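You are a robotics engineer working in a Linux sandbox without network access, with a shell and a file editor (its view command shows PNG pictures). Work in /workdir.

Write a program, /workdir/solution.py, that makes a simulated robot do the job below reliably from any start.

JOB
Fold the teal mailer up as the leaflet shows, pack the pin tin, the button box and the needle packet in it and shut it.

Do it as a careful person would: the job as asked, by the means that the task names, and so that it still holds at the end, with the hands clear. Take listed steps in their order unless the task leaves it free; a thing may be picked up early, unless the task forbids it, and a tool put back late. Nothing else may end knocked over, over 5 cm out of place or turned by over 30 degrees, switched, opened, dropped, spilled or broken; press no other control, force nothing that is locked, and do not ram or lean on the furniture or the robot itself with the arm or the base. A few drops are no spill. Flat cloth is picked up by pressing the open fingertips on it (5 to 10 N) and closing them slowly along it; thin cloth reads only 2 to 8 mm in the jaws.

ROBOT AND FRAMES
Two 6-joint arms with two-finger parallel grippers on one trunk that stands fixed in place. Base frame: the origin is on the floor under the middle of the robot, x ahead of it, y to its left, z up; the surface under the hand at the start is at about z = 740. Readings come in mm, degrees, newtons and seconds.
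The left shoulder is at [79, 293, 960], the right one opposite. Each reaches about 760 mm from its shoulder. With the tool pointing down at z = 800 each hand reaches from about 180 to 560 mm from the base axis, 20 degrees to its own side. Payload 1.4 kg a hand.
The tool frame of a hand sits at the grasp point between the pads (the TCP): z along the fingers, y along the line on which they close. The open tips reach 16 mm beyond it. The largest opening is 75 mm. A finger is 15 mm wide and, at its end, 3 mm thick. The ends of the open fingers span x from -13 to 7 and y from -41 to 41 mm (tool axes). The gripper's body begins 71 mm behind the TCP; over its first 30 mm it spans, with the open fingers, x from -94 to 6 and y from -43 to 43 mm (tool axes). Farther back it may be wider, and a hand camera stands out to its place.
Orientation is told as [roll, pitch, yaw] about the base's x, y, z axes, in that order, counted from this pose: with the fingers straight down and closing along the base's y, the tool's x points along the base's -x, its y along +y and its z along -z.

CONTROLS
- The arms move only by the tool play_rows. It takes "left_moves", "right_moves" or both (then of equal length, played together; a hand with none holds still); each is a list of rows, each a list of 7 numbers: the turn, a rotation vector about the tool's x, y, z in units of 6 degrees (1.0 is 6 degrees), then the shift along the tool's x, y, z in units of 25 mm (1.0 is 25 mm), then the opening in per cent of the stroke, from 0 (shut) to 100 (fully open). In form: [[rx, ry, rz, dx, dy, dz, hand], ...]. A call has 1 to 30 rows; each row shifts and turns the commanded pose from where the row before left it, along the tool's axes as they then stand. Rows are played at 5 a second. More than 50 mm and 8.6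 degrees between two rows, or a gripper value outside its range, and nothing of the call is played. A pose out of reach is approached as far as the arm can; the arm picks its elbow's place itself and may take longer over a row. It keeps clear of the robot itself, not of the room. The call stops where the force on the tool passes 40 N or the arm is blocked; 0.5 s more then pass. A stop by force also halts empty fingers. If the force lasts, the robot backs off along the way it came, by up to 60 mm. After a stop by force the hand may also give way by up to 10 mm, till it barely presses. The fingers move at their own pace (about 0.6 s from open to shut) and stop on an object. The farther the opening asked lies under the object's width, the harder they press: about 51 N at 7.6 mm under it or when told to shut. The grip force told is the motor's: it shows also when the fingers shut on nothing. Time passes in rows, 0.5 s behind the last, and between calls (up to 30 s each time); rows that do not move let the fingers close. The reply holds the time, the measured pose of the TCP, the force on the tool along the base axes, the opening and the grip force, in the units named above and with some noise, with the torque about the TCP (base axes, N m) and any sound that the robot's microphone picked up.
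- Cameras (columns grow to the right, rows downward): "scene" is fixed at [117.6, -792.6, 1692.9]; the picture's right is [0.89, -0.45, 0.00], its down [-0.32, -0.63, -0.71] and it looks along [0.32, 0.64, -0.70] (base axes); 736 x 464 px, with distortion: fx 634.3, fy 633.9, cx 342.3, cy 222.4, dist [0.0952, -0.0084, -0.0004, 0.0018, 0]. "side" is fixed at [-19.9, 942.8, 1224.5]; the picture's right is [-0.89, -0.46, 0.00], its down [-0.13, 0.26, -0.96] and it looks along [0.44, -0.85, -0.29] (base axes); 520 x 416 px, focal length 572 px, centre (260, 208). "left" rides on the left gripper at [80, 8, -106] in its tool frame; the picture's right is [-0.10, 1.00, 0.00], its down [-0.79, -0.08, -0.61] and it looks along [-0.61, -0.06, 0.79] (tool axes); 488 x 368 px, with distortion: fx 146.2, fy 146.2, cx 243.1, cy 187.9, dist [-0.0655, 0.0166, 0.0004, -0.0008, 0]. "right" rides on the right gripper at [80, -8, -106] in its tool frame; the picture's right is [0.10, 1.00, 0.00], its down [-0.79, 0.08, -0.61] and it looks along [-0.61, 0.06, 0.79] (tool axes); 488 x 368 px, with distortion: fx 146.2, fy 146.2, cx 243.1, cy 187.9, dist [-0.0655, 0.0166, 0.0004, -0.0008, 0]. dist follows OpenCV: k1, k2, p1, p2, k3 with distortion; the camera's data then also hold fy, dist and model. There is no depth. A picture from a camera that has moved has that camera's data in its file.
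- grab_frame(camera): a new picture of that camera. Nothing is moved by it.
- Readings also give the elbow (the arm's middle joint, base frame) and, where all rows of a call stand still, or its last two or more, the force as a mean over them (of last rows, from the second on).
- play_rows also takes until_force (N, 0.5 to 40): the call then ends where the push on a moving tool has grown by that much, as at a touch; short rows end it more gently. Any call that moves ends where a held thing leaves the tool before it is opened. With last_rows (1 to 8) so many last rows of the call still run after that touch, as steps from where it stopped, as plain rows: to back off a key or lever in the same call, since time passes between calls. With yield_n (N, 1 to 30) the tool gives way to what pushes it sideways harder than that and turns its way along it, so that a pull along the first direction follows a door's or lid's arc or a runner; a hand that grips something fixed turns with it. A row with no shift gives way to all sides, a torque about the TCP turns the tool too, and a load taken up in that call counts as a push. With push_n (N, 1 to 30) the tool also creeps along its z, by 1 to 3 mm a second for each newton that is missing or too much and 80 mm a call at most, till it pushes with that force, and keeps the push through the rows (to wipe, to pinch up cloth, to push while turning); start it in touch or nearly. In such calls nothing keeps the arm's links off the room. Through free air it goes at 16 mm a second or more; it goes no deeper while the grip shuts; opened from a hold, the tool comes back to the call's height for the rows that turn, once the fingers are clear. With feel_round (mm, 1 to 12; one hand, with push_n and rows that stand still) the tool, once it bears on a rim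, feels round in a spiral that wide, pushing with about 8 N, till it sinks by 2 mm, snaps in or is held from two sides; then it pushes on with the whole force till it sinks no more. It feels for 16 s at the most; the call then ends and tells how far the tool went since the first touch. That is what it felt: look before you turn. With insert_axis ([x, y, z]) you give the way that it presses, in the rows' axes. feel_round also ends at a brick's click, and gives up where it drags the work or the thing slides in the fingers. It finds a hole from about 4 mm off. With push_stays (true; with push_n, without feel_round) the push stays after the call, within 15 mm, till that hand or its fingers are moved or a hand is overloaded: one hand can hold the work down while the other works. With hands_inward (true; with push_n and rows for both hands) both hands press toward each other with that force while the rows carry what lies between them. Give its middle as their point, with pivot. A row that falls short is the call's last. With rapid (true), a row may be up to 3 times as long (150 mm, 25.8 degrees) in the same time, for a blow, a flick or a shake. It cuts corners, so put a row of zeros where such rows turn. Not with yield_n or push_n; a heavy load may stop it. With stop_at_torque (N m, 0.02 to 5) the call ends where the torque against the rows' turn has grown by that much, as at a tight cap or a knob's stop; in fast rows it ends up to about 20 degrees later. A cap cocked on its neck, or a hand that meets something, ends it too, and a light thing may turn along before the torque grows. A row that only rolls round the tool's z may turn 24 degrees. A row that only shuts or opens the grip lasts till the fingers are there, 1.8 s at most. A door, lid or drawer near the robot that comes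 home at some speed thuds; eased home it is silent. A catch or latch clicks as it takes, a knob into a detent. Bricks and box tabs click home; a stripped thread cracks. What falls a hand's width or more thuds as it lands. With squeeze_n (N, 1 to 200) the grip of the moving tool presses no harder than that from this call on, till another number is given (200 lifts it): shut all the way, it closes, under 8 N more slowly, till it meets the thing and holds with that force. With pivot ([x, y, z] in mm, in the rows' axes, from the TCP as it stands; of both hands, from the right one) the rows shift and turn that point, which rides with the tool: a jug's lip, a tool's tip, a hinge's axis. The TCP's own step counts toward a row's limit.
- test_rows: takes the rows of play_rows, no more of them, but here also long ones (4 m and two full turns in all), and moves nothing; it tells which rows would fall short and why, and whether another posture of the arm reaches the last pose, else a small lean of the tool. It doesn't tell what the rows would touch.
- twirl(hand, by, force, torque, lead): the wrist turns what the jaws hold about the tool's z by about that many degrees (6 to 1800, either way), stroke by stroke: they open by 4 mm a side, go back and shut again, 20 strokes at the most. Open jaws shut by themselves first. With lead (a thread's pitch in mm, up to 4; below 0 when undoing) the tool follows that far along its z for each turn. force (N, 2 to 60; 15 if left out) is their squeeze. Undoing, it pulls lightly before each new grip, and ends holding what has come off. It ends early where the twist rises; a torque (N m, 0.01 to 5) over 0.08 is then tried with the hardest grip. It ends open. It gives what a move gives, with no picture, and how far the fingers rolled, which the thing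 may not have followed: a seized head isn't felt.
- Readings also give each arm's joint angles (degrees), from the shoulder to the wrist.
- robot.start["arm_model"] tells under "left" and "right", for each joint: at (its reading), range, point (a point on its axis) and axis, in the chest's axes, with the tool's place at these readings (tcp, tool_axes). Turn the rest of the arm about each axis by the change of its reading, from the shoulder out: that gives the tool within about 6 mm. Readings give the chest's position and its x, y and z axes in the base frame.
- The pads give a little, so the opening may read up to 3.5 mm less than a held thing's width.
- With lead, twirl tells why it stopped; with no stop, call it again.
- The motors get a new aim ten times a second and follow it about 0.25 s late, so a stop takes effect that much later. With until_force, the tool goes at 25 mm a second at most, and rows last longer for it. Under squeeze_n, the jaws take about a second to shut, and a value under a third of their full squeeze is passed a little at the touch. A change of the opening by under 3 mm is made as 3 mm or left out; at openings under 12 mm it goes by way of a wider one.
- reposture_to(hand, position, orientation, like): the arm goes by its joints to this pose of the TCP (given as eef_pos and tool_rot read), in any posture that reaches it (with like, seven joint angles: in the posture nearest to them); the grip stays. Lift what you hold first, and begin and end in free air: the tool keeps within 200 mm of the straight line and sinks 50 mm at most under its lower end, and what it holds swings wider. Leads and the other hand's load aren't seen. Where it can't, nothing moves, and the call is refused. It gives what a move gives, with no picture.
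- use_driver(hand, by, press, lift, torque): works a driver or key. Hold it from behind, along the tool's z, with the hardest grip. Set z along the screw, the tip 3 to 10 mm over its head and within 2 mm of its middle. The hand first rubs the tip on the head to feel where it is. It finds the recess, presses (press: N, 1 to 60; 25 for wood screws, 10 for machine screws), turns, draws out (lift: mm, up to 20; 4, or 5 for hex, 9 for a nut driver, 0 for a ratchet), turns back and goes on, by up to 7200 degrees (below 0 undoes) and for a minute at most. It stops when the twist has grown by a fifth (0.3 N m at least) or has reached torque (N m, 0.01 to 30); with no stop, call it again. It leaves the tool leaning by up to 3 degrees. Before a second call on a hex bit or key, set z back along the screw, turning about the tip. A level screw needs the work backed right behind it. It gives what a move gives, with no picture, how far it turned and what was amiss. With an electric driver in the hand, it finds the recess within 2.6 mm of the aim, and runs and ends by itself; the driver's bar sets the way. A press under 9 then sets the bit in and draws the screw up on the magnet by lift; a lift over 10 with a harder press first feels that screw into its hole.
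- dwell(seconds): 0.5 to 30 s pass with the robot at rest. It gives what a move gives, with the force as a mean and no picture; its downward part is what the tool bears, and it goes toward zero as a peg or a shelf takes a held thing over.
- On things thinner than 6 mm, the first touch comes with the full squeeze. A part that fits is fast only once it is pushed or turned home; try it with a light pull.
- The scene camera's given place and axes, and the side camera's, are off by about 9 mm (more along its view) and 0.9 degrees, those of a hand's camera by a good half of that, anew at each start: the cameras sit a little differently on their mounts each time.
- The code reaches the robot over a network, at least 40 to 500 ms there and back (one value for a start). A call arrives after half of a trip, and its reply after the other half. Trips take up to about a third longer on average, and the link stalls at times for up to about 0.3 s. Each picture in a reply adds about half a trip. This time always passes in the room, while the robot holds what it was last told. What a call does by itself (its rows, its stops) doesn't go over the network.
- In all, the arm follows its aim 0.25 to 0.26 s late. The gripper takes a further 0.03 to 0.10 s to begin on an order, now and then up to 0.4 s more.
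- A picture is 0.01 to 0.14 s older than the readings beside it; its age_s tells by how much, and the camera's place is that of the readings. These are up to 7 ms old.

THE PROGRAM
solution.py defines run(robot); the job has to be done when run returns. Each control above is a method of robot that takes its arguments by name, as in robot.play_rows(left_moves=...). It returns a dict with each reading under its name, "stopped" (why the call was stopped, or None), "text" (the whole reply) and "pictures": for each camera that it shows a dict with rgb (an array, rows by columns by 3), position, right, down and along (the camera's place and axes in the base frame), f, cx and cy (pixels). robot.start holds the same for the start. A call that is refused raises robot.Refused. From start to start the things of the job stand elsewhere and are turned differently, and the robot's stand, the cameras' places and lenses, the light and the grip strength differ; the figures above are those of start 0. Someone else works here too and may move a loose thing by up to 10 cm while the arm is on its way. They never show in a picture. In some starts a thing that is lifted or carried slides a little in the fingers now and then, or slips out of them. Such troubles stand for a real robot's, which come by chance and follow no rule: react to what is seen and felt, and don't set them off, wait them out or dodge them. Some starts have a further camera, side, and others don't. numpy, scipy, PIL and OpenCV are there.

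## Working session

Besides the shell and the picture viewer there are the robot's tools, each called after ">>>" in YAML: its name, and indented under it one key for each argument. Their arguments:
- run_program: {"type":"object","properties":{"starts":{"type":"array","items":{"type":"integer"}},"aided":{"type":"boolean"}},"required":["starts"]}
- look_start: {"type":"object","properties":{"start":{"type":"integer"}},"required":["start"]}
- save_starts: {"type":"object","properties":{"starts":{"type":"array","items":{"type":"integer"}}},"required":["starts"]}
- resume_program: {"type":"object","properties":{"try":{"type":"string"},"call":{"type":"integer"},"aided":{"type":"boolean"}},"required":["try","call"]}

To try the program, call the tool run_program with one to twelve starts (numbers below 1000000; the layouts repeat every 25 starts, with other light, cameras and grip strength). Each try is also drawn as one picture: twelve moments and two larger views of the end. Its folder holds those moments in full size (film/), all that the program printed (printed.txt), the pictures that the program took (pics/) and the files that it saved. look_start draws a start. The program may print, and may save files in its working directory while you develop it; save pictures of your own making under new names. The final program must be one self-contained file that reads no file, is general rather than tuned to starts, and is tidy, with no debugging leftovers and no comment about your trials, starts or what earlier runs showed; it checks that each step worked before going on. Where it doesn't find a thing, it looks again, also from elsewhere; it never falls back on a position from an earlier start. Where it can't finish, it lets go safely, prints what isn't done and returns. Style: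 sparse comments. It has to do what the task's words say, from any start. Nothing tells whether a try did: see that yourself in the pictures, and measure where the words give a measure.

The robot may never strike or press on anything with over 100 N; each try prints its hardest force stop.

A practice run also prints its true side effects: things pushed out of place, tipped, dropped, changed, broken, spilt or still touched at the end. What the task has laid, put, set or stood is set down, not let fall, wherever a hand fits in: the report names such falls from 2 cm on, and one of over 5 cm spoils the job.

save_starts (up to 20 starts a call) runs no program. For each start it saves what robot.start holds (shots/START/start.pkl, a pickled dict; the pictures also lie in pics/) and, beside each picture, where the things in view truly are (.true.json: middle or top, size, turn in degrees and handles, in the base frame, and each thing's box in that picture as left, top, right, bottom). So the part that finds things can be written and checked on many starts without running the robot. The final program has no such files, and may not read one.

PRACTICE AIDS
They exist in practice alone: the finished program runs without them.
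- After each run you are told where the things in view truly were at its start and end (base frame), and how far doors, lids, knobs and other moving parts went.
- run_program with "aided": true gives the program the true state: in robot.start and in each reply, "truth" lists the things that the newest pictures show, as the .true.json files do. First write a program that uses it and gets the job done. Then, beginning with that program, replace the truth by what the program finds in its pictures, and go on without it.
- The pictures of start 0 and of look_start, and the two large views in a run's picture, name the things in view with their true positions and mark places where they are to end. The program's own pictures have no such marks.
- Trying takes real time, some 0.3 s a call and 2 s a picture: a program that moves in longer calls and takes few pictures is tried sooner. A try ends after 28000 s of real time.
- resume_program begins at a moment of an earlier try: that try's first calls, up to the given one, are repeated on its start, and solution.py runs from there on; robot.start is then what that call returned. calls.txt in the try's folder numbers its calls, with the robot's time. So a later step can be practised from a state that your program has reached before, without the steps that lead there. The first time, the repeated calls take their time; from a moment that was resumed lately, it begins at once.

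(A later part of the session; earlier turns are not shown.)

View /workdir/tmp/see.png

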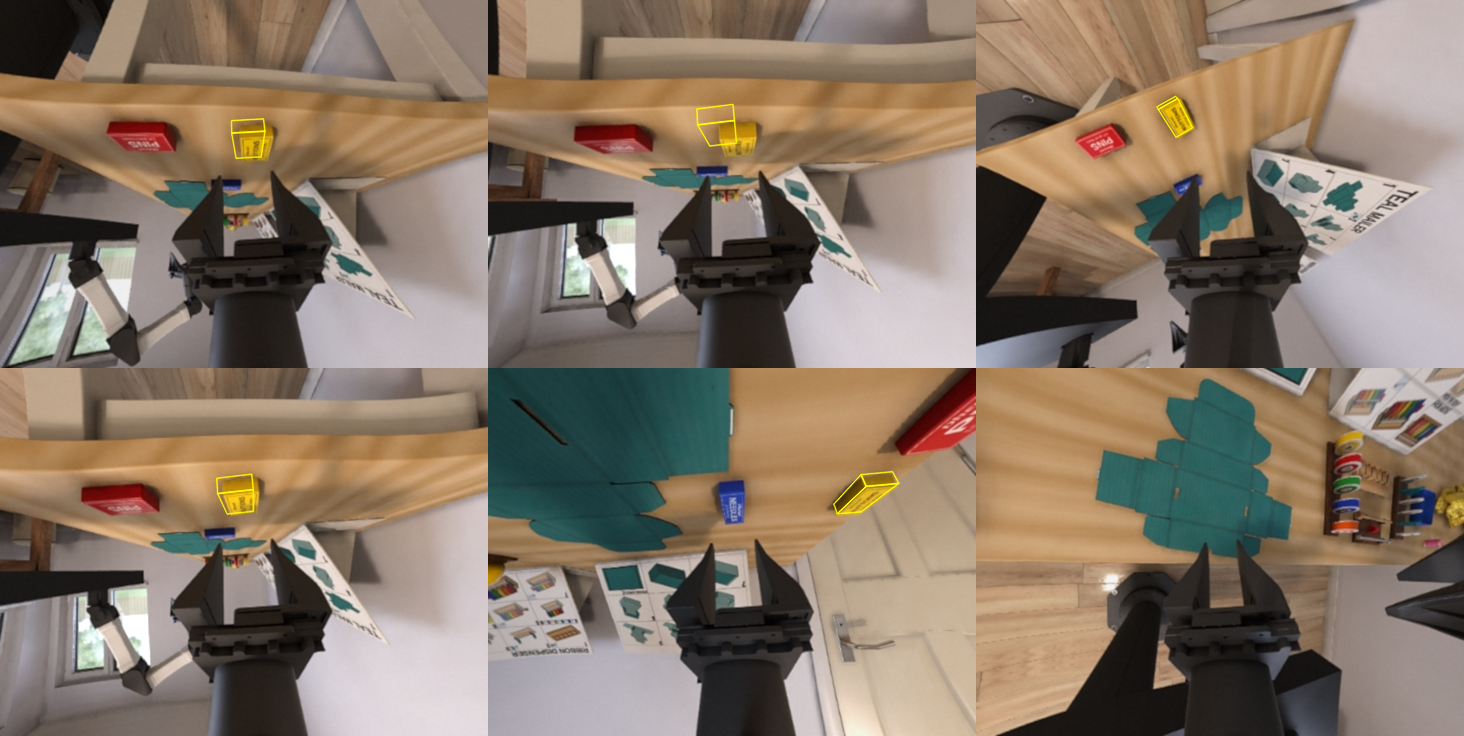

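```bash
cd /workdir && ls && wc -l src/* && cat build.sh dr sol lg trc
```

```text
__pycache__
build.sh
dev.py
dr
dry.py
dryrun.py
ed.py
exp.py
fake.py
geo.py
kin.py
lg
log.txt
main.py
off.py
pics
remeasure.py
runs
see.py
shots
sol
solution.py
src
start0
steps.py
steps2.py
tmp
tools.py
trc
vis.py
  111 src/a_geometry.py
  145 src/b_arm.py
  157 src/c_shapes.py
  268 src/d_vision.py
  186 src/e_rig.py
  140 src/f_poses.py
  331 src/g_bench.py
  463 src/h_job.py
 1801 total
#!/bin/bash
cat /workdir/src/[a-z]_*.py > /workdir/main.py
#!/bin/bash
cd /workdir; ./build.sh; python3 dryrun.py "$@" 2>&1 | grep -E "==|(far|reel|plat|hous|other|joint|~things)=-|Error|Trace|File|total|Setback" | cut -c1-170 | sed 's/  */ /g'
#!/bin/bash
printf "import sys; sys.path.insert(0,'/workdir')\nfrom dev import *\ndef run(robot): dev_run(robot,$1)\n" > /workdir/solution.py; /workdir/build.sh
#!/usr/bin/env python3
# lg pattern [from] [to] : only steps with something notable, unless a range is given
import sys,glob,re
rng=[int(a) for a in sys.argv[2:]]
for d in sorted(glob.glob('/workdir/runs/'+sys.argv[1]+'*')):
    print('==',d.split('/')[-1]); steps=re.split(r'\n(?=\[\d+\])',open(d+'/log.txt').read()); brief=[]
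    for s in steps:
        n=int(re.match(r'\[(\d+)',s)[1]); t=re.sub(' +',' ',s).replace('; the commanded pose is now the measured one','').replace('stopped in ','').replace(' (the readings are from after the stop)','')
        odd=re.search(r'Could not|STOP|Traceback|\+\+|Not done|width',s)
        for m in re.finditer(r'err (-?[\d.]+),(-?[\d.]+)',s): odd=odd or max(abs(float(m[1])),abs(float(m[2])))>6
        for m in re.finditer(r'mv (\d+)',s): odd=odd or int(m[1])>14
        if (rng and rng[0]<=n<=rng[-1]) or (not rng and odd): print('|'.join(l[:230] for l in t.split('\n')).replace('|!!','\n!!'))
    L=open(d+'/log.txt').read()
    if not rng: print('  tuck tries',len(re.findall('look r',steps[5]))-1 if len(steps)>5 else '','| strokes',L.count('  blank')-1,'|',*re.findall(r'tuck (?:7|8|9)\d\S*',L)[:1],*re.findall(r'lid (?:5|6|7|8|9)\d\S*',L),'|',*re.findall(r'inside \w+ (.*)',L),'|',L.strip().split('\n')[-1][:60])
#!/bin/bash
# tr run from to
awk -v a=${2:-0} -v b=${3:-9999} '$1>=a && $1<=b' /workdir/runs/$1*/trace.txt | cut -c1-200
```

```bash
cd /workdir && cat src/h_job.py
```

```text
# ---------------------------------------------------------------- the job

PIN_FOR_BACK = tool([0, -25, CARD / 2], lean(0, -28), X)
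PIN_FOR_FRONT = tool([25, 13, CARD / 2], lean(0, 7), X)
PACKING_GRIPS = [item_grip(yaw, 22) for yaw in (0, 180)]
SQ = [6, 8]
SETTING_TIME = 8  # a crease that is held so long keeps about 0.6 of its fold


class Job(Bench):
    def grip_room(self, item, T, grip, things):
        return self.clearance(self.left, [T @ grip, raised(T @ grip, 50)], self.span(item, grip) + 12, things)

    def span(self, item, grip):
        return item.width if abs(grip[1, 1]) > 0.5 else item.length

    def holds(self, item, grip):
        return self.left.width > self.span(item, grip) - 4.2 and self.left.reply["left_finger_force"] > 4

    def locate(self, item):
        arm = self.left
        places = [] if item.state is None else [item.state[:3]]
        for place in places + [[self.near + 170, self.left_end - y, TABLE] for y in (130, 380)]:
            for view in self.glances(arm, around(place, 60), 270, arm.aim, 2):
                state = find_item(item, [view], self.free_top())
                if state is not None:
                    item.state = state
                    return
        raise Setback(f"the {item.name} is not to be seen")

    def pick(self, item, grip):
        arm, span = self.left, self.span(item, grip)
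        for _ in range(3):
            self.travel(arm, raised(placement(item.state) @ grip, 55), min(75, span + 18))
            state = find_item(item, [self.picture(arm)], self.free_top())
            if state is None:
                self.locate(item)
                raise Setback(f"the {item.name} has gone")
            state[3] = item.state[3] + wrap(state[3] - item.state[3], 180)
            moved, item.state = np.linalg.norm((state - item.state)[:4]), state
            if moved < 12:
                break
            if self.grip_room(item, placement(state), grip, self.things(item)) < 2:
                raise Setback(f"the {item.name} has been moved")
        T = placement(item.state) @ grip
        self.move(arm, raised(T, 22), step=12)
        arm.true_up()
        self.move(arm, T, step=10)
        self.jaws(arm, span - 5, rest=4)
        if not self.holds(item, grip):
            raise Setback(f"the fingers missed the {item.name}")

    def put(self, item, grip, T, height, inward=np.zeros(3)):
        """Takes the item to a pose, at this height on the way; it comes down a little inward of it."""
        arm, goal, item.state = self.left, T @ grip, None
        self.move(arm, raised(arm.aim, height), step=15, rest=0)
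        if self.holds(item, grip):
            self.travel(arm, pose(inward) @ raised(goal, height))
        if self.holds(item, grip):
            self.move(arm, pose(inward) @ raised(goal, 26), step=12)
            arm.true_up()
        if not self.holds(item, grip):
            raise Setback(f"the {item.name} slipped")
        self.move(arm, [raised(goal, 20), raised(goal, 0.5)], step=7)
        self.jaws(arm, self.span(item, grip) + 5)
        self.move(arm, [raised(goal, 18), pose(inward) @ raised(goal, height)], step=15)
        item.state = state_of(T) * [1, 1, 1, 1, 0, 0]

    def is_handy(self, item):
        things = self.things(item)
        return max(self.grip_room(item, placement(item.state), grip, things) for grip in PACKING_GRIPS) > 6

    def park(self, item):
        """Lays an item along the table's left end, unless it is out of the way and easy to take."""
        if item.state is None:
            self.locate(item)
        if item.points(item.state)[:, 1].min() > self.left_end - 95 and self.is_handy(item):
            return
        things, start, options = self.things(item), placement(item.state), []
        grips = [(min(12, self.grip_room(item, start, item_grip(yaw, leaning), things)) - leaning / 15 - yaw % 180 / 30,
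                  item_grip(yaw, leaning)) for yaw in (0, 90, 180, 270) for leaning in (10, 22, 35, 47)]
        slots = [np.array([x, self.left_end - y, TABLE + item.HEIGHT / 2, yaw, 0, 0]) for y in (42, 90)
                 for x in np.arange(max(self.near + 45, 270), 610, 15) for yaw in (0, 90, 180, 270)]
        slots = [(state[1] / 5 - state[3] % 180 / 30 - np.linalg.norm((state - item.state)[:2]) / 40, placement(state))
                 for state in slots if things.query(item.points(state))[0].min() > 14
                 and self.table_margins(item.points(state))[0].min() > 15]
        for _, grip in sorted(grips, key=lambda option: -option[0])[:6]:
            for _, slot in sorted(slots, key=lambda option: -option[0]):
                if (self.grip_room(item, slot, grip, things) > 8
                        and max(self.grip_room(item, slot, other, things) for other in PACKING_GRIPS) > 10):
                    self.pick(item, grip)
                    return self.put(item, grip, slot, 40)
        raise Setback(f"no place for the {item.name}")

    def lay_out(self):
        """Slides the blank till its lid points to the right and both hands have room."""
        left, right = self.arms
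        plans = [(right, tuck_lift_path(8)[1::3] + [behind(225, 75, 55), behind(250, 69, 63), lid_grip(5, 27),
                                                    lid_grip(152, 75)], 20, PIN_FOR_BACK),
                 (left, [PIN_FOR_BACK, before(100, 44, 62), front_grip(30), front_grip(90)], 30, lid_grip(88, 50)),
                 (left, [before(75, 50, 52), front_push(150)[0]], 0, PIN_FOR_FRONT),
                 (right, [PIN_FOR_FRONT, raised(PIN_FOR_FRONT, 110)], 0, front_push(90)[0]),
                 (left, [wall_grip(1, 10)], 30, None)]
        self.find_blank_again(left)
        for strokes in range(10):
            place, gain = self.best_place(plans, 180)
            if gain < 0.7 + 0.02 * strokes**2:
                self.laid_at = self.box[:2]
                return
            self.slide_blank(place)
            self.find_blank_again(right)
        raise Setback("the blank does not slide")

    def take_lid(self):
        arm, back = self.right, self.angle("back")
        slope = back + self.angle("lid")
        T = behind(*chain_end([WALL, LID_REACH], [back, slope - back])[0], 90 - max(slope, 27))
        self.travel(arm, self.frame @ backed(T, 95), 50)
        self.work(arm, [backed(T, 25), T], [50, 32], step=12)
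        self.grip_card(arm)

    def fold_back_wall(self):
        left, right = self.arms
        self.go_home(right)
        self.look(left, PIN_FOR_BACK)
        if self.angle("back") > 75:
            return
        if np.linalg.norm(self.box[:2] - self.laid_at) > 25 and max(self.box[6:]) < 20:
            self.lay_out()
            self.go_home(right)
        self.pin_floor(left, PIN_FOR_BACK, 14)
        for overlap in (10, 12, 9, 11, 14, None):
            self.look(right, behind(200, 60, 20))
            if np.linalg.norm((left.hold - PIN_FOR_BACK)[:2, 3]) > 18:
                raise Setback("the blank has been moved")
            if chain_end([WALL, LID, TUCK], [self.angle(name) for name in ("back", "lid", "tuck")])[0][1] > 32:
                break
            if overlap is None:
                raise Setback("the tuck does not come off the table")
            self.travel(right, self.frame @ behind(203, 50, 0), 0)
            self.approach(right, behind(203, 8, 0), 20)
            self.work(right, behind(203, -4.5, 0), step=4)
            path = tuck_lift_path(overlap)
            self.work(right, path[:2], step=3, rest=0)
            self.work(right, path[2:], step=12, rest=0)
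            self.work(right, [behind(150, 125, 48), behind(195, 85, 52), behind(225, 75, 55)], step=14)
            self.expect({"back": 6, "lid": 11})
        self.work(left, [left.hold, raised(left.hold, 10)], step=6)
        self.take_lid()
        self.press_floor(left, 14)
        self.expect({"back": 88, "lid": -40})
        self.box = creased(self.box, {("back ear", side): -28 for side in (1, -1)})
        legs = [leg for leg in ((15, 25), (32, 40), (50, 60), (72, 85), (100, 115), (128, 140), (152,))
                if leg[-1] > self.angle("back")]
        crease = apply(inv(lid_grip(0, 0)), (46.5 + WALL) * Y)
        self.push(right, [[lid_push(angle) for angle in leg] for leg in legs], 1.5, crease)
        self.wait(SETTING_TIME)
        self.work(right, [lid_grip(130, 70), lid_grip(110, 60), lid_grip(88, 50)], step=10)
        self.check_grip(right)
        self.unpin(left)
        self.look(left, before(100, 90, 62))
        if self.angle("back") < 70:
            raise Setback("the back wall does not stand")

    def start_front_wall(self):
        """With the mailer tipped up by its lid, the front wall can be gripped and rolled up."""
        left, right = self.arms
        if right.opening > 0:
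            self.look(right)
            self.take_lid()
        self.look(left, before(100, 90, 62))
        down = right.aim
        self.travel(left, self.frame @ before(100, 90, 62), 60)
        self.expect({"front": 50})
        self.move(right, self.frame @ raised(turn(-14 * X, 46.5 * Y), 36) @ inv(self.frame) @ down, step=8)
        self.work(left, [before(90, 44, 62), before(28, 44, 62)], step=12)
        self.jaws(left, 0, rest=4)
        self.move_both([{right: down, left: self.frame @ front_grip(30)}], step=8)
        self.check_grip(left)
        self.jaws(right, 50)
        self.move(right, backed(down, 90))
        self.work(left, [front_grip(angle) for angle in range(40, 91, 10)], step=12, rest=10)
        self.work(left, [front_grip(70), front_grip(52)], step=12)
        self.jaws(left, 26)
        self.work(left, front_grip(52, 85))

    def fold_front_wall(self):
        left, right = self.arms
        self.look(left)
        if self.angle("front") < 25:
            self.start_front_wall()
        self.go_home(right)
        self.look(left, before(75, 50, 52))
        if self.angle("front") < 25:
            raise Setback("the front wall lies flat")
        if self.angle("front") < 78:
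            self.travel(left, self.frame @ before(85, 50, 52), 0)
            self.pin_floor(right, PIN_FOR_FRONT, 20)
            self.expect({"front": 88})
            self.box = creased(self.box, {("front ear", side): -12 for side in (1, -1)})
            legs = (min(30, self.angle("front") - 12), 50, 70), (85, 100), (115, 130), (140, 150)
            self.push(left, [[front_push(angle) for angle in leg] for leg in legs], 2)
            self.wait(SETTING_TIME)
            self.work(left, [front_push(angle)[0] for angle in (130, 105, 80)] + [before(50, 90, 45)], step=12)
            self.unpin(right)
            self.go_home(right)
            self.look(left, wall_grip(1))
        if self.angle("front") < 74:
            raise Setback("the front wall does not stand")

    def fold_ear(self, arm, wall):
        side, name = arm.side, (wall + " ear", arm.side)
        outward = pose(30 * side * X)
        self.prepare(arm, [raised(outward @ ear_push(wall, side, -24)[0], 110)]
                     + [outward @ ear_push(wall, side, -24)[0]] + [ear_push(wall, side, a)[0] for a in (0, 90, 155)], 0)
        if self.angle(name) > 80:
            return
        start = min(self.angle(name), -20) - 6
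        T, way = ear_push(wall, side, start)
        T = pose(-7 * way) @ T
        self.travel(arm, self.frame @ raised(outward @ T, 110), 0)
        self.approach(arm, [outward @ T, T], 20)
        self.expect({name: 90, wall: self.angle(wall) - 4})
        legs = np.linspace(start, 40, 4), (55, 70), (90, 110), (125, 140), (155,)
        lag = self.push(arm, [[ear_push(wall, side, angle) for angle in leg] for leg in legs], 1.5)
        self.expect({name: 0.6 * (155 - np.degrees(max(0, lag) / 30))})
        self.wait(SETTING_TIME)
        off = ear_push(wall, side, 60)[0]
        self.work(arm, [raised(ear_push(wall, side, angle)[0], 2) for angle in (130, 100, 75)]
                  + [pose([25 * side, 0, 15]) @ off, pose([45 * side, 0, 110]) @ off], step=12)
        self.look(arm)
        if self.angle(name) < 76:
            raise Setback(f"the {wall} ear does not stay in")

    def square_back_wall(self, arm):
        """Pulls the back wall upright by its ear, so that the side wall can close over the ear."""
        back = self.angle("back")
        self.travel(arm, self.frame @ raised(back_ear_grip(arm.side, back), 100), 30)
        self.work(arm, back_ear_grip(arm.side, back), step=12)
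        self.jaws(arm, 0, rest=4)
        self.expect({"back": 87})
        if arm.width > 1:
            T = self.frame @ back_ear_grip(arm.side, 92)
            self.move(arm, [self.frame @ back_ear_grip(arm.side, 85), arm.loaded(T, -13 * Z)], step=6, rest=20)
            self.move(arm, T, step=6, rest=0)
        self.work(arm, back_ear_grip(arm.side, 88), 26, rest=3)
        self.work(arm, raised(back_ear_grip(arm.side, 88), 90))
        self.look(arm)

    def fold_side(self, arm):
        side, holder, path = arm.side, arm.other, side_path(arm.side)
        under = [beside(side, 210, -15, 6, 45), beside(side, 176, -15, 6, 48)]
        folded = {("outer wall", side): 90, ("wall top", side): 87, ("inner wall", side): 92}
        clicks = self.clicks_before.setdefault(side, self.clicks)
        if self.clicks == clicks:
            self.prepare(arm, [raised(under[0], 60), under[0], astride(side, 80)] + [T for T, _ in path[1::2]], 25)
            if self.angle("back") < 84 and self.angle(("outer wall", side)) < 10:
                self.square_back_wall(arm)
            self.travel(arm, self.frame @ raised(under[0], 60), 0)
            self.expect(folded | ({} if self.locked else {"back": 88}))
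            self.work(holder, raised(holder.hold, 30 if self.locked else 40), step=8)
            self.work(arm, under, step=12)
            self.move_both([{holder: self.frame @ holder.hold, arm: self.frame @ path[0][0]}], step=8)
            self.check_grip(holder)
            self.bear_down(holder)
            self.work(arm, *zip(*path[1:6]), step=10)
            self.work(arm, *zip(*path[6:]), step=8)
            self.lock_side(arm, clicks)
        self.look(arm)
        if self.clicks == clicks or self.angle(("outer wall", side)) < 75:
            self.clicks_before[side] = self.clicks
            raise Setback("the side wall did not lock")
        self.locked |= folded | {("front ear", side): 90, ("back ear", side): 90, "front": 89, "back": 89}
        self.box = creased(self.box, self.locked)

    def lock_side(self, arm, clicks):
        """Pinches the double wall lightly, draws the inner wall down and presses on it till its tab clicks home."""
        side = arm.side
        self.work(arm, astride(side, 16), step=4, rest=0)
        self.work(arm, 2 * [astride(side, 16)], [22, 17])
        self.limit_grip(arm, SQ[0])
        self.jaws(arm, 0, rest=8)
        self.move(arm, arm.loaded(self.frame @ astride(side, 9), -SQ[1] * Z), step=3)
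        middle = abs(apply(inv(self.frame) @ arm.pose, TIP)[0])
        self.work(arm, astride(side, 12), 25, rest=3)
        self.limit_grip(arm, 200)
        self.work(arm, astride(side, 80))
        for inward in (4, 7, 1):
            top = astride(side, 57, middle - inward)
            self.work(arm, raised(top, 23), 0, rest=3)
            arm.true_up()
            self.approach(arm, raised(top, 7))
            self.move(arm, arm.loaded(self.frame @ top, -14 * Z), step=4)
            self.work(arm, [top, raised(top, 23)], step=10, rest=0)
            if self.clicks > clicks:
                break

    def make_room_to_pack(self):
        left = self.left
        if left.hold is None:
            self.take_wall(left)
        hands = [packed_pose(item, height) @ PACKING_GRIPS[0] for item in self.items for height in (0, 80)]
        self.arrange(left, [(left, hands, 40, None)], 90)
        self.let_go(left)

    def is_inside(self, item):
        """Looks into the mailer for the item's colour."""
        def steep(eye):
            return 2 * unit(eye - self.box[:3] + self.frame[:3, 1] * 50)[2]

        rim = apply(self.frame, [[66 * x, 42 * y, WALL] for x, y in ((1, 1), (-1, 1), (-1, -1), (1, -1))])
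        for view in self.glances(self.left, rim, 190, self.left.aim, 2, steep):
            mask = cv2.fillPoly(np.zeros(view.rgb.shape[:2], np.uint8), [view.project(rim).astype(np.int32)], 1)
            if (view.evidence[item.colour][mask > 0] > 0).sum() > 80:
                return True
        return False

    def pack(self, item):
        self.go_home(self.right)
        self.look(self.left)
        if item.state is not None or not self.is_inside(item):
            if item.state is None or not self.is_handy(item):
                self.park(item)
            things = self.things(item)
            grip = max(PACKING_GRIPS, key=lambda grip: self.grip_room(item, placement(item.state), grip, things))
            self.pick(item, grip)
            self.put(item, grip, self.frame @ packed_pose(item) @ PACKING_GRIPS[0] @ inv(grip), 80,
                     -8 * np.sign(item.place[1]) * self.frame[:3, 1])
            item.state = self.seen_by = None
            if not self.is_inside(item):
                raise Setback(f"the {item.name} is not in the mailer")

    def fold_wing(self, arm):
        side, name = arm.side, ("wing", arm.side)
        start = backed(wing_grip(side, 90, -39, 0), 50)
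        self.prepare(arm, [raised(start, 50), start] + [wing_grip(side, 90, -39, a) for a in (0, 55, 110, 160)], 25,
                     90 - 30 * side)
        back, lid, angle = self.angle("back"), self.angle("lid"), self.angle(name)
        T = wing_grip(side, back, lid, angle)
        self.travel(arm, self.frame @ raised(backed(T, 50), 50), 41)
        self.approach(arm, backed(T, 50))
        self.work(arm, T, step=14)
        self.grip_card(arm)
        self.expect({name: 95, "lid": -39})
        self.work(arm, [wing_grip(side, back, lid + t * (-39 - lid), angle + t * (160 - angle))
                        for t in np.linspace(0.125, 1, 8)], step=11)
        self.wait(SETTING_TIME)
        self.work(arm, [wing_grip(side, back, -39, a) for a in (140, 120, 100)], step=12)
        self.check_grip(arm)
        self.jaws(arm, 22)
        T = wing_grip(side, back, -39, 100)
        self.work(arm, [backed(T, 45), raised(backed(T, 60), 50)])
        self.look(arm)
        if self.angle(name) < 84:
            raise Setback("the wing does not stay in")

    def closing_poses(self, side):
        start = backed(tuck_grip(side, 90, -39, 0), 45)
        return ([raised(start, 30), start] + [tuck_grip(side, 90, -39 - 56 * t, 145 * t) for t in (0, 0.5, 1)]
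                + [backed(tuck_grip(side, 90, -40, 88), 45), backed(wedge(side, 136, -7, 72), 45),
                   wedge(side, 92, 40, 72), wedge(side, 92, 15, 20), wedge(side, 21, 32, 30), wedge(side, 0, 88, 55)])

    def fold_tuck(self, arm):
        """Folds the tuck to a little under a right angle: then it presses on the front wall and holds the lid."""
        side = arm.side
        self.prepare(arm, self.closing_poses(side), 40, 90 + 15 * side)
        back, lid, angle = self.angle("back"), self.angle("lid"), self.angle("tuck")
        T = tuck_grip(side, back, lid, angle)
        self.travel(arm, self.frame @ raised(backed(T, 45), 30), 38)
        self.approach(arm, backed(T, 45))
        self.work(arm, T, step=14)
        self.grip_card(arm)
        self.expect({"tuck": 85, "lid": -44})
        self.work(arm, [tuck_grip(side, back, lid + t * (-95 - lid), angle + t * (145 - angle))
                        for t in np.linspace(0.1, 1, 10)], step=12)
        self.wait(SETTING_TIME)
        self.work(arm, [tuck_grip(side, back, *angles) for angles in ((-75, 115), (-55, 95), (-40, 88))], step=12)
        self.check_grip(arm)
        self.jaws(arm, 22)
        self.work(arm, backed(tuck_grip(side, back, -40, 88), 45))
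        self.look(arm)
        if self.angle("tuck") < 70:
            raise Setback("the tuck does not stay in")

    def shut(self, arm):
        """Carries the lid down in a pinch that keeps the tuck bent till it is behind the front wall."""
        def pinched(*stages):
            return zip(*[(wedge(side, lift, tilt, wedge_opening(tilt, tuck)), wedge_opening(tilt, tuck))
                         for lift, tilt, tuck in stages])

        side = arm.side
        self.prepare(arm, self.closing_poses(side), 40, 90 + 15 * side)
        lift = 180 - self.angle("back") - self.angle("lid")
        T = wedge(side, lift + 7, -7, 72)
        self.travel(arm, self.frame @ raised(backed(T, 45), 30), 72)
        self.approach(arm, backed(T, 45))
        self.work(arm, T, step=14)
        self.expect({"lid": 88, "tuck": 88})
        self.work(arm, [wedge(side, now, lift - now, 72) for now in np.linspace(lift, 92, 4)], step=12)
        self.work(arm, *pinched((92, 42, 95), (92, 30, 110), (92, 15, 122)), step=8, rest=2)
        self.let_go(arm.other)
        self.work(arm, *pinched((80, 17, 122), (65, 20, 122), (50, 24, 122), (35, 28, 122), (28, 30, 122), (21, 32, 122)),
                  step=8)
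        self.work(arm, [wedge(side, 21, 45, 42), wedge(side, 21, 58, 55)], [42, 55], step=8)
        self.work(arm, [wedge(side, 14, 70, 55), wedge(side, 7, 82, 55), wedge(side, 0, 88, 55)], step=6)
        T = arm.aim
        self.move(arm, arm.loaded(T, -10 * Z), step=4, rest=3)
        self.move(arm, [T, raised(T, 70)], step=10)
        self.wait(3)
        self.look(arm)
        if self.angle("lid") < 75:
            raise Setback("the lid does not stay shut")

    def withdraw(self):
        """Frees both hands, whatever they were doing."""
        self.seen_by = None
        for arm in sorted(self.arms, key=lambda arm: arm.hold is not None):
            arm.hold = None
            try:
                self.limit_grip(arm, 200)
                self.move(arm, arm.pose, arm.opening if arm.width < 1 else min(75, arm.width + 14), step=6, rest=3)
                if self.things().query(arm.spheres(arm.aim, arm.opening)[:, :3])[0].min() < 20:
                    self.move(arm, [backed(arm.aim, 40), raised(backed(arm.aim, 50), 50)], step=12)
                self.go_home(arm)
            except Setback:
                pass

    def steps(self):
        left, right = self.arms
        return [("find the mailer", self.survey),
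                *[(f"put the {item.name} aside", self.park, item) for item in self.items],
                ("lay the blank out", self.lay_out),
                ("fold the back wall", self.fold_back_wall),
                ("fold the front wall", self.fold_front_wall),
                *[(f"fold the {arm.name} {wall} ear", self.fold_ear, arm, wall)
                  for arm, wall in ((right, "front"), (right, "back"), (left, "back"), (left, "front"))],
                *[(f"roll and lock the {arm.name} side wall", self.fold_side, arm) for arm in (left, right)],
                ("place the mailer for packing", self.make_room_to_pack),
                *[(f"pack the {item.name}", self.pack, item) for item in self.items],
                *[(f"fold the {arm.name} wing", self.fold_wing, arm) for arm in (right, left)],
                ("fold the tuck", self.fold_tuck, left),
                ("shut the lid", self.shut, left)]

    def attempt(self, name, step, *arguments):
        for _ in range(4):
            try:
                step(*arguments)
                return True
            except (Setback, self.robot.Refused) as setback:
                print(f"Could not {name}: {setback}.")
                self.withdraw()
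        return False

    def carry_out(self):
        steps = self.steps()
        while steps and self.attempt(*steps[0]):
            steps.pop(0)
        self.withdraw()
        print("Not done: " + "; ".join(name for name, *_ in steps) if steps else "The mailer is folded, packed and shut.")


def run(robot):
    Job(robot).carry_out()
```

```bash
cd /workdir && cat src/a_geometry.py src/b_arm.py src/c_shapes.py
```

```text
"""Folds the teal mailer, packs the three items in it and shuts it.

Lengths are in mm and angles in degrees. The mailer's frame lies in the middle of its floor,
with x along the front wall and y toward the lid.
"""
import copy
import re

import cv2
import numpy as np
from scipy.ndimage import binary_opening, minimum_filter1d
from scipy.optimize import minimize
from scipy.spatial import cKDTree
from scipy.spatial.distance import cdist

X, Y, Z = np.eye(3)
TABLE = 740.0
CARD = 3.0
TIP = np.array([0.0, 0.0, 16.0])


class Setback(Exception):
    """A step did not go as planned."""


# ---------------------------------------------------------------- geometry

def unit(v):
    return np.asarray(v, float) / np.linalg.norm(v)


def cos_sin(angle):
    return np.cos(np.radians(angle)), np.sin(np.radians(angle))


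def wrap(angle, period=360):
    return (angle + period / 2) % period - period / 2


def pose(position=(0, 0, 0), rotvec=(0, 0, 0)):
    T = np.eye(4)
    T[:3, :3] = cv2.Rodrigues(np.radians(np.asarray(rotvec, float)))[0]
    T[:3, 3] = position
    return T


def turn(rotvec, about=(0, 0, 0)):
    T = pose(rotvec=rotvec)
    T[:3, 3] = about - T[:3, :3] @ about
    return T


def inv(T):
    return np.linalg.inv(T)


def rotvec_of(T):
    return np.degrees(cv2.Rodrigues(np.ascontiguousarray(T[:3, :3]))[0].ravel())


def apply(T, points):
    return np.asarray(points, float) @ T[:3, :3].T + T[:3, 3]


def blend(A, B, t):
    T = A @ pose(rotvec=t * rotvec_of(inv(A) @ B))
    T[:3, 3] = A[:3, 3] + t * (B[:3, 3] - A[:3, 3])
    return T


def raised(T, height):
    return pose(Z * height) @ T


def backed(T, distance):
    return T @ pose(-Z * distance)


def lean(toward_x=0.0, toward_y=0.0):
    """Direction of fingers that point down, with the wrist leaning by these angles."""
    return -unit([np.tan(np.radians(toward_x)), np.tan(np.radians(toward_y)), 1])


def tool(point, along, camera_side, at=TIP):
    """Tool pose that puts the tool's point `at` on `point`."""
    z = unit(along)
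    x = unit(camera_side - z * np.dot(camera_side, z))
    T = np.eye(4)
    T[:3, :3] = np.c_[x, np.cross(z, x), z]
    T[:3, 3] = point - T[:3, :3] @ at
    return T


def chain_end(lengths, folds):
    """End point and direction of a chain of hinged panels."""
    angles = np.cumsum(folds)
    return np.array(cos_sin(angles)) @ lengths, angles[-1]


def around(point, radius):
    return point + radius * np.array([[0, 0, 0]] + [[*cos_sin(angle), 0] for angle in range(0, 360, 45)])


def slopes(function, x, indices=None, step=0.05):
    """Derivatives of a vector function, one column for each index."""
    x = np.asarray(x, float)
    here = function(x)
    shifts = np.eye(len(x))[slice(None) if indices is None else indices]
    return np.stack([(function(x + step * shift) - here) / step for shift in shifts], -1)


# ---------------------------------------------------------------- arms

LIMITS = np.array([[-148, 173], [-88, 118], [24, 175], [-88, 88], [2, 178], [-118, 118]])
STIFFNESS = np.array([5, 5, 4, 0.25, 0.25, 0.2])  # N m per degree
FRICTION = np.array([0.18, 0.3, 0.2, 0.35, 0.3, 0.4])  # degrees by which a joint trails its aim
ZEROED_AT = np.array([400.0, 300.0, 800.0])  # about here the readings fit whatever the joints' offsets
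SHOULDER = np.array([60.0, 300.0, 960.0])
UPPER_ARM, FOREARM, ELBOW_KINK = 264.0, 252.24, 13.76
FINGER_HEIGHT = [0, 6, 12, 21, 28, 34, 42, 50, 59, 66, 76]
FINGER_BACK = [-8, -11, -17, -26, -33, -40, -52, -68, -88, -92, -92]
FINGER_THICKNESS = [3, 3, 3.5, 5, 7, 9, 12, 16, 21, 23, 23]


def finger_points(width, heights=FINGER_HEIGHT, across=7):
    points = []
    for height in heights:
        back = np.interp(height, FINGER_HEIGHT, FINGER_BACK)
        outer = width / 2 + np.interp(height, FINGER_HEIGHT, FINGER_THICKNESS)
        points += [[x, y, TIP[2] - height] for x in np.linspace(back, 7, 2 + int((7 - back) / across))
                   for y in (-outer, outer)]
    return np.array(points)


GRIPPER_SPHERES = np.array(
    [[x, y, z, 0] for x in np.linspace(-94, 6, 9) for y in np.linspace(-43, 43, 7) for z in (-71, -85)
     if abs(y) > 40 or x < -90 or x > 5]
    + [[-44, 0, z, 30] for z in range(-100, -170, -14)]
    + [[x, 0, -106, 6] for x in range(-10, 80, 12)] + [[80, 0, -108, 18]], float)


def camera_pose(picture):
    return tool(picture["position"], picture["along"], np.array(picture["right"]), np.zeros(3))


class Arm:
    """Kinematics and calibration of one arm. All poses are true ones, not readings."""

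    def __init__(self, name, reply):
        self.name, self.reply = name, reply
        self.side = 1 if name == "left" else -1
        self.mirror = np.diag([1.0, self.side, 1, 1])
        self.errors = np.zeros(18)  # joint offsets, the camera's shift and turn, the base's shift and turn
        self.base = np.eye(4)
        self.zeroed = self.solve(tool(apply(self.mirror, ZEROED_AT), -Z, -X, np.zeros(3)))[0]
        self.mount = inv(self.reading) @ camera_pose(reply["pictures"][name])
        self.tip_in_camera = None
        self.opening = self.width
        self.lead, self.trim = np.zeros((2, 6))  # what the commands add against friction and against sag
        self.other = self.aim = self.command = self.hold = None

    def links(self, q):
        radial = np.array([*cos_sin(-q[0]), 0])
        normal = np.array([-radial[1], radial[0], 0])
        c, s = cos_sin(np.array([q[1], q[1] + q[2] - ELBOW_KINK, q[1] + q[2] + q[3], q[4], q[5], q[1] + q[2]]))
        shoulder = SHOULDER + 20 * radial
        elbow = shoulder + UPPER_ARM * (radial * s[0] + Z * c[0])
        wrist = elbow + FOREARM * (radial * s[1] + Z * c[1])
        forward, level = radial * s[2] + Z * c[2], radial * c[2] - Z * s[2]
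        z = forward * s[3] - normal * c[3]
        x = level * c[4] - np.cross(z, level) * s[4]
        hand = wrist + 74 * forward
        T = tool(hand + 44 * x, z, x, -166.3 * Z)
        joints = np.array([shoulder, elbow, elbow + 60 * (Z * s[5] - radial * c[5]), wrist, hand, hand - 50 * level])
        return self.mirror @ T @ self.mirror, apply(self.mirror, joints)

    def nominal(self, q):
        return self.links(q)[0]

    def forward(self, q):
        return self.base @ self.nominal(q)

    def base_with(self, errors):
        here, there = self.nominal(self.zeroed)[:3, 3], self.nominal(self.zeroed + errors[:6])[:3, 3]
        return turn(errors[15:18], here) @ pose(errors[12:15] + here - there)

    def corrected(self, reading, joints, errors):
        return self.base_with(errors) @ self.nominal(joints + errors[:6]) @ inv(self.nominal(joints)) @ reading

    def solve(self, T):
        """Joint angles for a pose, and their least margin to the limits."""
        x, _, z, point = (self.mirror @ inv(self.base) @ T @ self.mirror)[:3].T
        hand = point - 44 * x - 166.3 * z - SHOULDER
        azimuth = np.degrees(np.arctan2(hand[1], hand[0]))
        radial = np.array([*cos_sin(azimuth), 0])
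        normal = np.array([-radial[1], radial[0], 0])
        pitch = np.degrees(np.arctan2(z @ radial, z[2]))
        c, s = cos_sin(pitch)
        out, up = hand @ radial - 74 * s - 20, hand[2] - 74 * c
        span = np.clip(np.hypot(out, up), 30, UPPER_ARM + FOREARM - 0.01)
        q2 = np.degrees(np.arctan2(out, up) - np.arccos((UPPER_ARM**2 + span**2 - FOREARM**2) / (2 * UPPER_ARM * span)))
        q3 = np.degrees(np.arccos((span**2 - UPPER_ARM**2 - FOREARM**2) / (2 * UPPER_ARM * FOREARM))) + ELBOW_KINK
        level = radial * c - Z * s
        q = np.array([-azimuth, q2, q3, wrap(pitch - q2 - q3), 90 + np.degrees(np.arcsin(np.clip(z @ normal, -1, 1))),
                      -np.degrees(np.arctan2(x @ np.cross(z, level), x @ level))])
        margins = (q - self.errors[:6] - LIMITS.T) * [[1], [-1]]
        return q, margins.min() - max(0, np.hypot(out, up) - span)

    def aim_at(self, T):
        """Sets the aim and returns the command that takes the tool there."""
        q = self.solve(T)[0]
        self.aim, self.lead = T, np.clip(self.lead + q - self.solve(self.aim)[0], -FRICTION, FRICTION)
        return self.nominal(q - self.errors[:6] + self.lead + self.trim) @ inv(self.forward(q)) @ T

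    def true_up(self):
        """At rest in free air: has the next command make up for what the tool is off its aim."""
        miss = self.solve(self.aim)[0] - self.solve(self.pose)[0]
        strain = self.lead + miss
        self.trim = np.clip(self.trim + strain - np.clip(strain, -FRICTION, FRICTION), -1.2, 1.2)
        self.lead = np.clip(strain + 3 * miss, -FRICTION, FRICTION)

    def loaded(self, T, force, at=TIP):
        """The aim at which the soft joints exert `force` while the tool rests at T."""
        q = self.solve(T)[0]
        torques = force @ slopes(lambda a: apply(self.forward(a), at), q) * np.degrees(1e-3)
        return self.forward(q + torques / STIFFNESS) @ inv(self.forward(q)) @ T

    def spheres(self, T, width):
        joints = apply(self.base, self.links(self.solve(T)[0])[1])
        hand = np.r_[np.pad(finger_points(width), ((0, 0), (0, 1))), GRIPPER_SPHERES]
        hand[:, :3] = apply(T, hand[:, :3])
        return np.vstack([hand] + [np.c_[np.linspace(joints[i], joints[i + 1], n), np.full(n, radius)]
                                   for i, n, radius in ((4, 4, 42), (3, 4, 38), (2, 10, 38), (1, 2, 52), (0, 8, 38))])

    @property
    def joints(self):
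        return np.delete(self.reply[self.name + "_joint angles"], 2)

    @property
    def reading(self):
        roll, pitch, yaw = self.reply[self.name + "_tool_rot"]
        return pose(self.reply[self.name + "_eef_pos"], Z * yaw) @ turn(Y * pitch) @ turn(X * roll) @ turn(Y * 180)

    @property
    def pose(self):
        return self.corrected(self.reading, self.joints, self.errors)

    @property
    def force(self):
        return np.array(self.reply[self.name + "_contact_force"])

    @property
    def width(self):
        return self.reply[self.name + "_gripper_width"]


# ---------------------------------------------------------------- shapes

def arc(x, y, radius, start, end):
    return [(x + radius * c, y + radius * s) for c, s in zip(*cos_sin(np.linspace(start, end, 5)))]


def blank_panels():
    """For each panel of the flat blank: parent, a point on its crease, the crease's axis, outline."""
    def symmetric(half):
        return np.r_[half, np.multiply(half, (-1, 1))[::-1]]

    panels = {
        "floor": (None, None, None, symmetric([(78.3, -46.5), (78.3, 46.5)])),
        "front": ("floor", -46.5 * Y, -X, symmetric(arc(0, -101.5, 10.6, 80, 0) + [(75, -101.5), (75, -46.5)])),
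        "back": ("floor", 46.5 * Y, X, symmetric([(75, 46.5), (75, 101.5)])),
        "lid": ("back", 101.5 * Y, X, symmetric([(67, 101.5), (67, 191.3)])),
        "tuck": ("lid", 191.3 * Y, X, symmetric([(62.5, 191.3)] + arc(40.5, 218, 22, 0, 90))),
    }
    ear = np.array([(75, 50), (114, 50), (117.2, 53.5), (117.2, 83.5), (92, 98.6), (75, 99.2)])
    for side in (1, -1):
        for name, parent, outline in (
                ("front ear", "front", ear * (1, -1)),
                ("back ear", "back", ear),
                ("outer wall", "floor", [(78.3, -48), (133.4, -48), (133.4, 48), (78.3, 48)]),
                ("wall top", ("outer wall", side), [(133.4, -43.9), (140.2, -43.9), (140.2, 43.9), (133.4, 43.9)]),
                ("inner wall", ("wall top", side), [(140.2, -43.9), (193, -41), (193, 41), (140.2, 43.9)]),
                ("wing", "lid", [(67, 103.5), (80, 107), (95, 118.5), (105, 129), (113, 143), (113, 169), (67, 185)])):
            panels[name, side] = (parent, side * outline[0][0] * X, -side * Y, np.multiply(outline, (side, 1)))
    return panels


PANELS = blank_panels()
SLOT = {name: 5 + i for i, name in enumerate(PANELS) if i}
FLAPS = [name for name in PANELS if name == "tuck" or name[0].endswith(("ear", "wing"))]

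CREASE_RANGES = np.transpose([(-48, 135) if name in FLAPS else (-60, 92) if name == "lid" else (-2, 100) for name in SLOT])


class Shape:
    """Faces on rigid parts. A state is x, y, z, yaw, two tilts and any crease angles."""

    def __init__(self, colour, faces):
        self.colour = colour
        outlines = [np.concatenate([np.linspace(a, b, 1 + int(np.linalg.norm(b - a) / 5), endpoint=False)
                                    for a, b in zip(corners, np.roll(corners, -1, 0))]) for _, corners in faces]
        counts = [len(outline) for outline in outlines]
        self.local = np.pad(np.concatenate(outlines), ((0, 0), (0, 1)), constant_values=1)
        self.part = np.repeat([part for part, _ in faces], counts)
        self.faces = np.split(np.arange(sum(counts)), np.cumsum(counts)[:-1])
        self.next = np.concatenate([np.roll(face, -1) for face in self.faces])

    def frames(self, state):
        return [placement(state)]

    def bounded(self, state):
        return state

    def points(self, state, chosen=slice(None)):
        return np.einsum("nij,nj->ni", np.array(self.frames(state))[self.part[chosen], :3], self.local[chosen])

    def likeness(self, state, view):
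        evidence = view.evidence[self.colour]
        return cv2.sumElems(cv2.bitwise_and(evidence, evidence, mask=view.render(self, state)[0]))[0]


class Mailer(Shape):
    MAP_ORIGIN = 250

    def __init__(self):
        faces, self.map = [], np.full((2 * self.MAP_ORIGIN,) * 2, 255, np.uint8)
        for part, (*_, outline) in enumerate(PANELS.values()):
            corners = np.pad(outline[::int(np.sign(cv2.contourArea(outline.astype(np.float32), True)))], ((0, 0), (0, 1)))
            faces += [(part, corners + Z * CARD / 2), (part, corners[::-1] - Z * CARD / 2)]
            cv2.fillPoly(self.map, [np.round(outline[:, ::-1] + self.MAP_ORIGIN).astype(np.int32)], part)
        super().__init__("teal", faces)
        self.filling = [np.pad(8.0 * np.argwhere(self.map[::8, ::8] == part) - self.MAP_ORIGIN, ((0, 0), (0, 1)))
                        for part in range(len(PANELS))]
        along = (self.local[self.next] - self.local)[:, :3]
        on_flap = np.isin(self.part, [SLOT[name] - 5 for name in FLAPS]) & (self.local[:, 1] != PANELS["tuck"][1][1])
        self.cut = np.flatnonzero(on_flap & (self.local[:, 2] > 0) & (abs(along[:, 0]) > abs(along[:, 1])))
        self.cut_middles = np.c_[self.local[self.cut, :2] + along[self.cut, :2] / 2, np.tile([0, 1], (len(self.cut), 1))]
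        self.cut_areas = np.cross(along[self.cut], Z) * CARD

    def likeness(self, state, view):
        """Also counts the flaps' cut edges, whose brown flutes stand out where teal lies behind teal."""
        frames, eye = np.array(self.frames(state)), view.camera[:3, 3]
        points = np.einsum("nij,nj->ni", frames[self.part[self.cut], :3], self.cut_middles)
        areas = np.einsum("nij,nj->ni", frames[self.part[self.cut], :3, :3], self.cut_areas)
        sizes = (areas * (eye - points)).sum(1).clip(0) * view.lens["f"] ** 2 / np.linalg.norm(eye - points, axis=1) ** 3
        local = np.array([apply(inv(frame), np.r_[points, [eye]]) for frame in frames])
        rays = local[:, -1:] - local[:, :-1]
        share = -local[:, :-1, 2:] / (rays[..., 2:] + 1e-9)
        i, j = np.moveaxis((local[:, :-1] + share * rays + self.MAP_ORIGIN)[..., :2].clip(0, len(self.map) - 1).astype(int), -1, 0)
        hidden = ((self.map[i, j] == np.arange(len(frames))[:, None]) & (abs(share[..., 0] - 0.51) < 0.49)).any(0)
        return super().likeness(state, view) + 5 * (sizes * ~hidden) @ sample(view.flutes, view.project(points)[None])[0]

    def frames(self, state):
        frames = {"floor": placement(state)}
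        for name, slot in SLOT.items():
            parent, point, axis, _ = PANELS[name]
            frames[name] = frames[parent] @ turn(axis * state[slot], point)
        return list(frames.values())

    def bounded(self, state):
        return np.r_[state[:6], state[6:].clip(*CREASE_RANGES)]

    def frame(self, state, name):
        return self.frames(state)[list(PANELS).index(name)]

    def cloud(self, state):
        return np.vstack([self.points(state)] + [apply(*pair) for pair in zip(self.frames(state), self.filling)])


class Item(Shape):
    HEIGHT = 16.0

    def __init__(self, name, colour, length, width, place):
        self.name, self.length, self.width, self.place = name, length, width, place
        top = np.array([[1, 1, 1], [-1, 1, 1], [-1, -1, 1], [1, -1, 1]]) * [length, width, self.HEIGHT] / 2
        foot = top * [1, 1, -1]
        sides = [np.array([top[i - 1], foot[i - 1], foot[i], top[i]]) for i in range(4)]
        super().__init__(colour, [(0, corners) for corners in [top] + sides])
        self.state = None


def finger_shape(width):
    faces = []
    for side in (1, -1):
        edge = [[6.3, side * (width / 2 + out), z] for out, z in ((0, 12.4), (1.5, 12.4), (6.3, -15), (15, -36), (0, -36))]
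        pad = [[x, side * width / 2, z] for x, z in ((6.3, 12.4), (6.3, -36), (-41.6, -36), (-18.4, 0.5), (-7, 12.4))]
        faces += [(0, np.array(edge[::-side])), (0, np.array(pad[::-side]))]
    return Shape("dark", faces)


def placement(state):
    return pose(state[:3], [state[4], state[5], 0]) @ turn(Z * state[3])


def state_of(T):
    yaw = np.degrees(np.arctan2(T[1, 0] - T[0, 1], T[0, 0] + T[1, 1]))
    return np.r_[T[:3, 3], yaw, rotvec_of(T @ turn(-Z * yaw))[:2]]


def flat_state(x, y, yaw):
    return np.r_[x, y, TABLE + CARD / 2, yaw, np.zeros(2 + len(SLOT))]


def creased(state, angles):
    state = state.copy()
    state[[SLOT[name] for name in angles]] = list(angles.values())
    return state


MAILER = Mailer()
FLAT = np.zeros(6 + len(SLOT))
```

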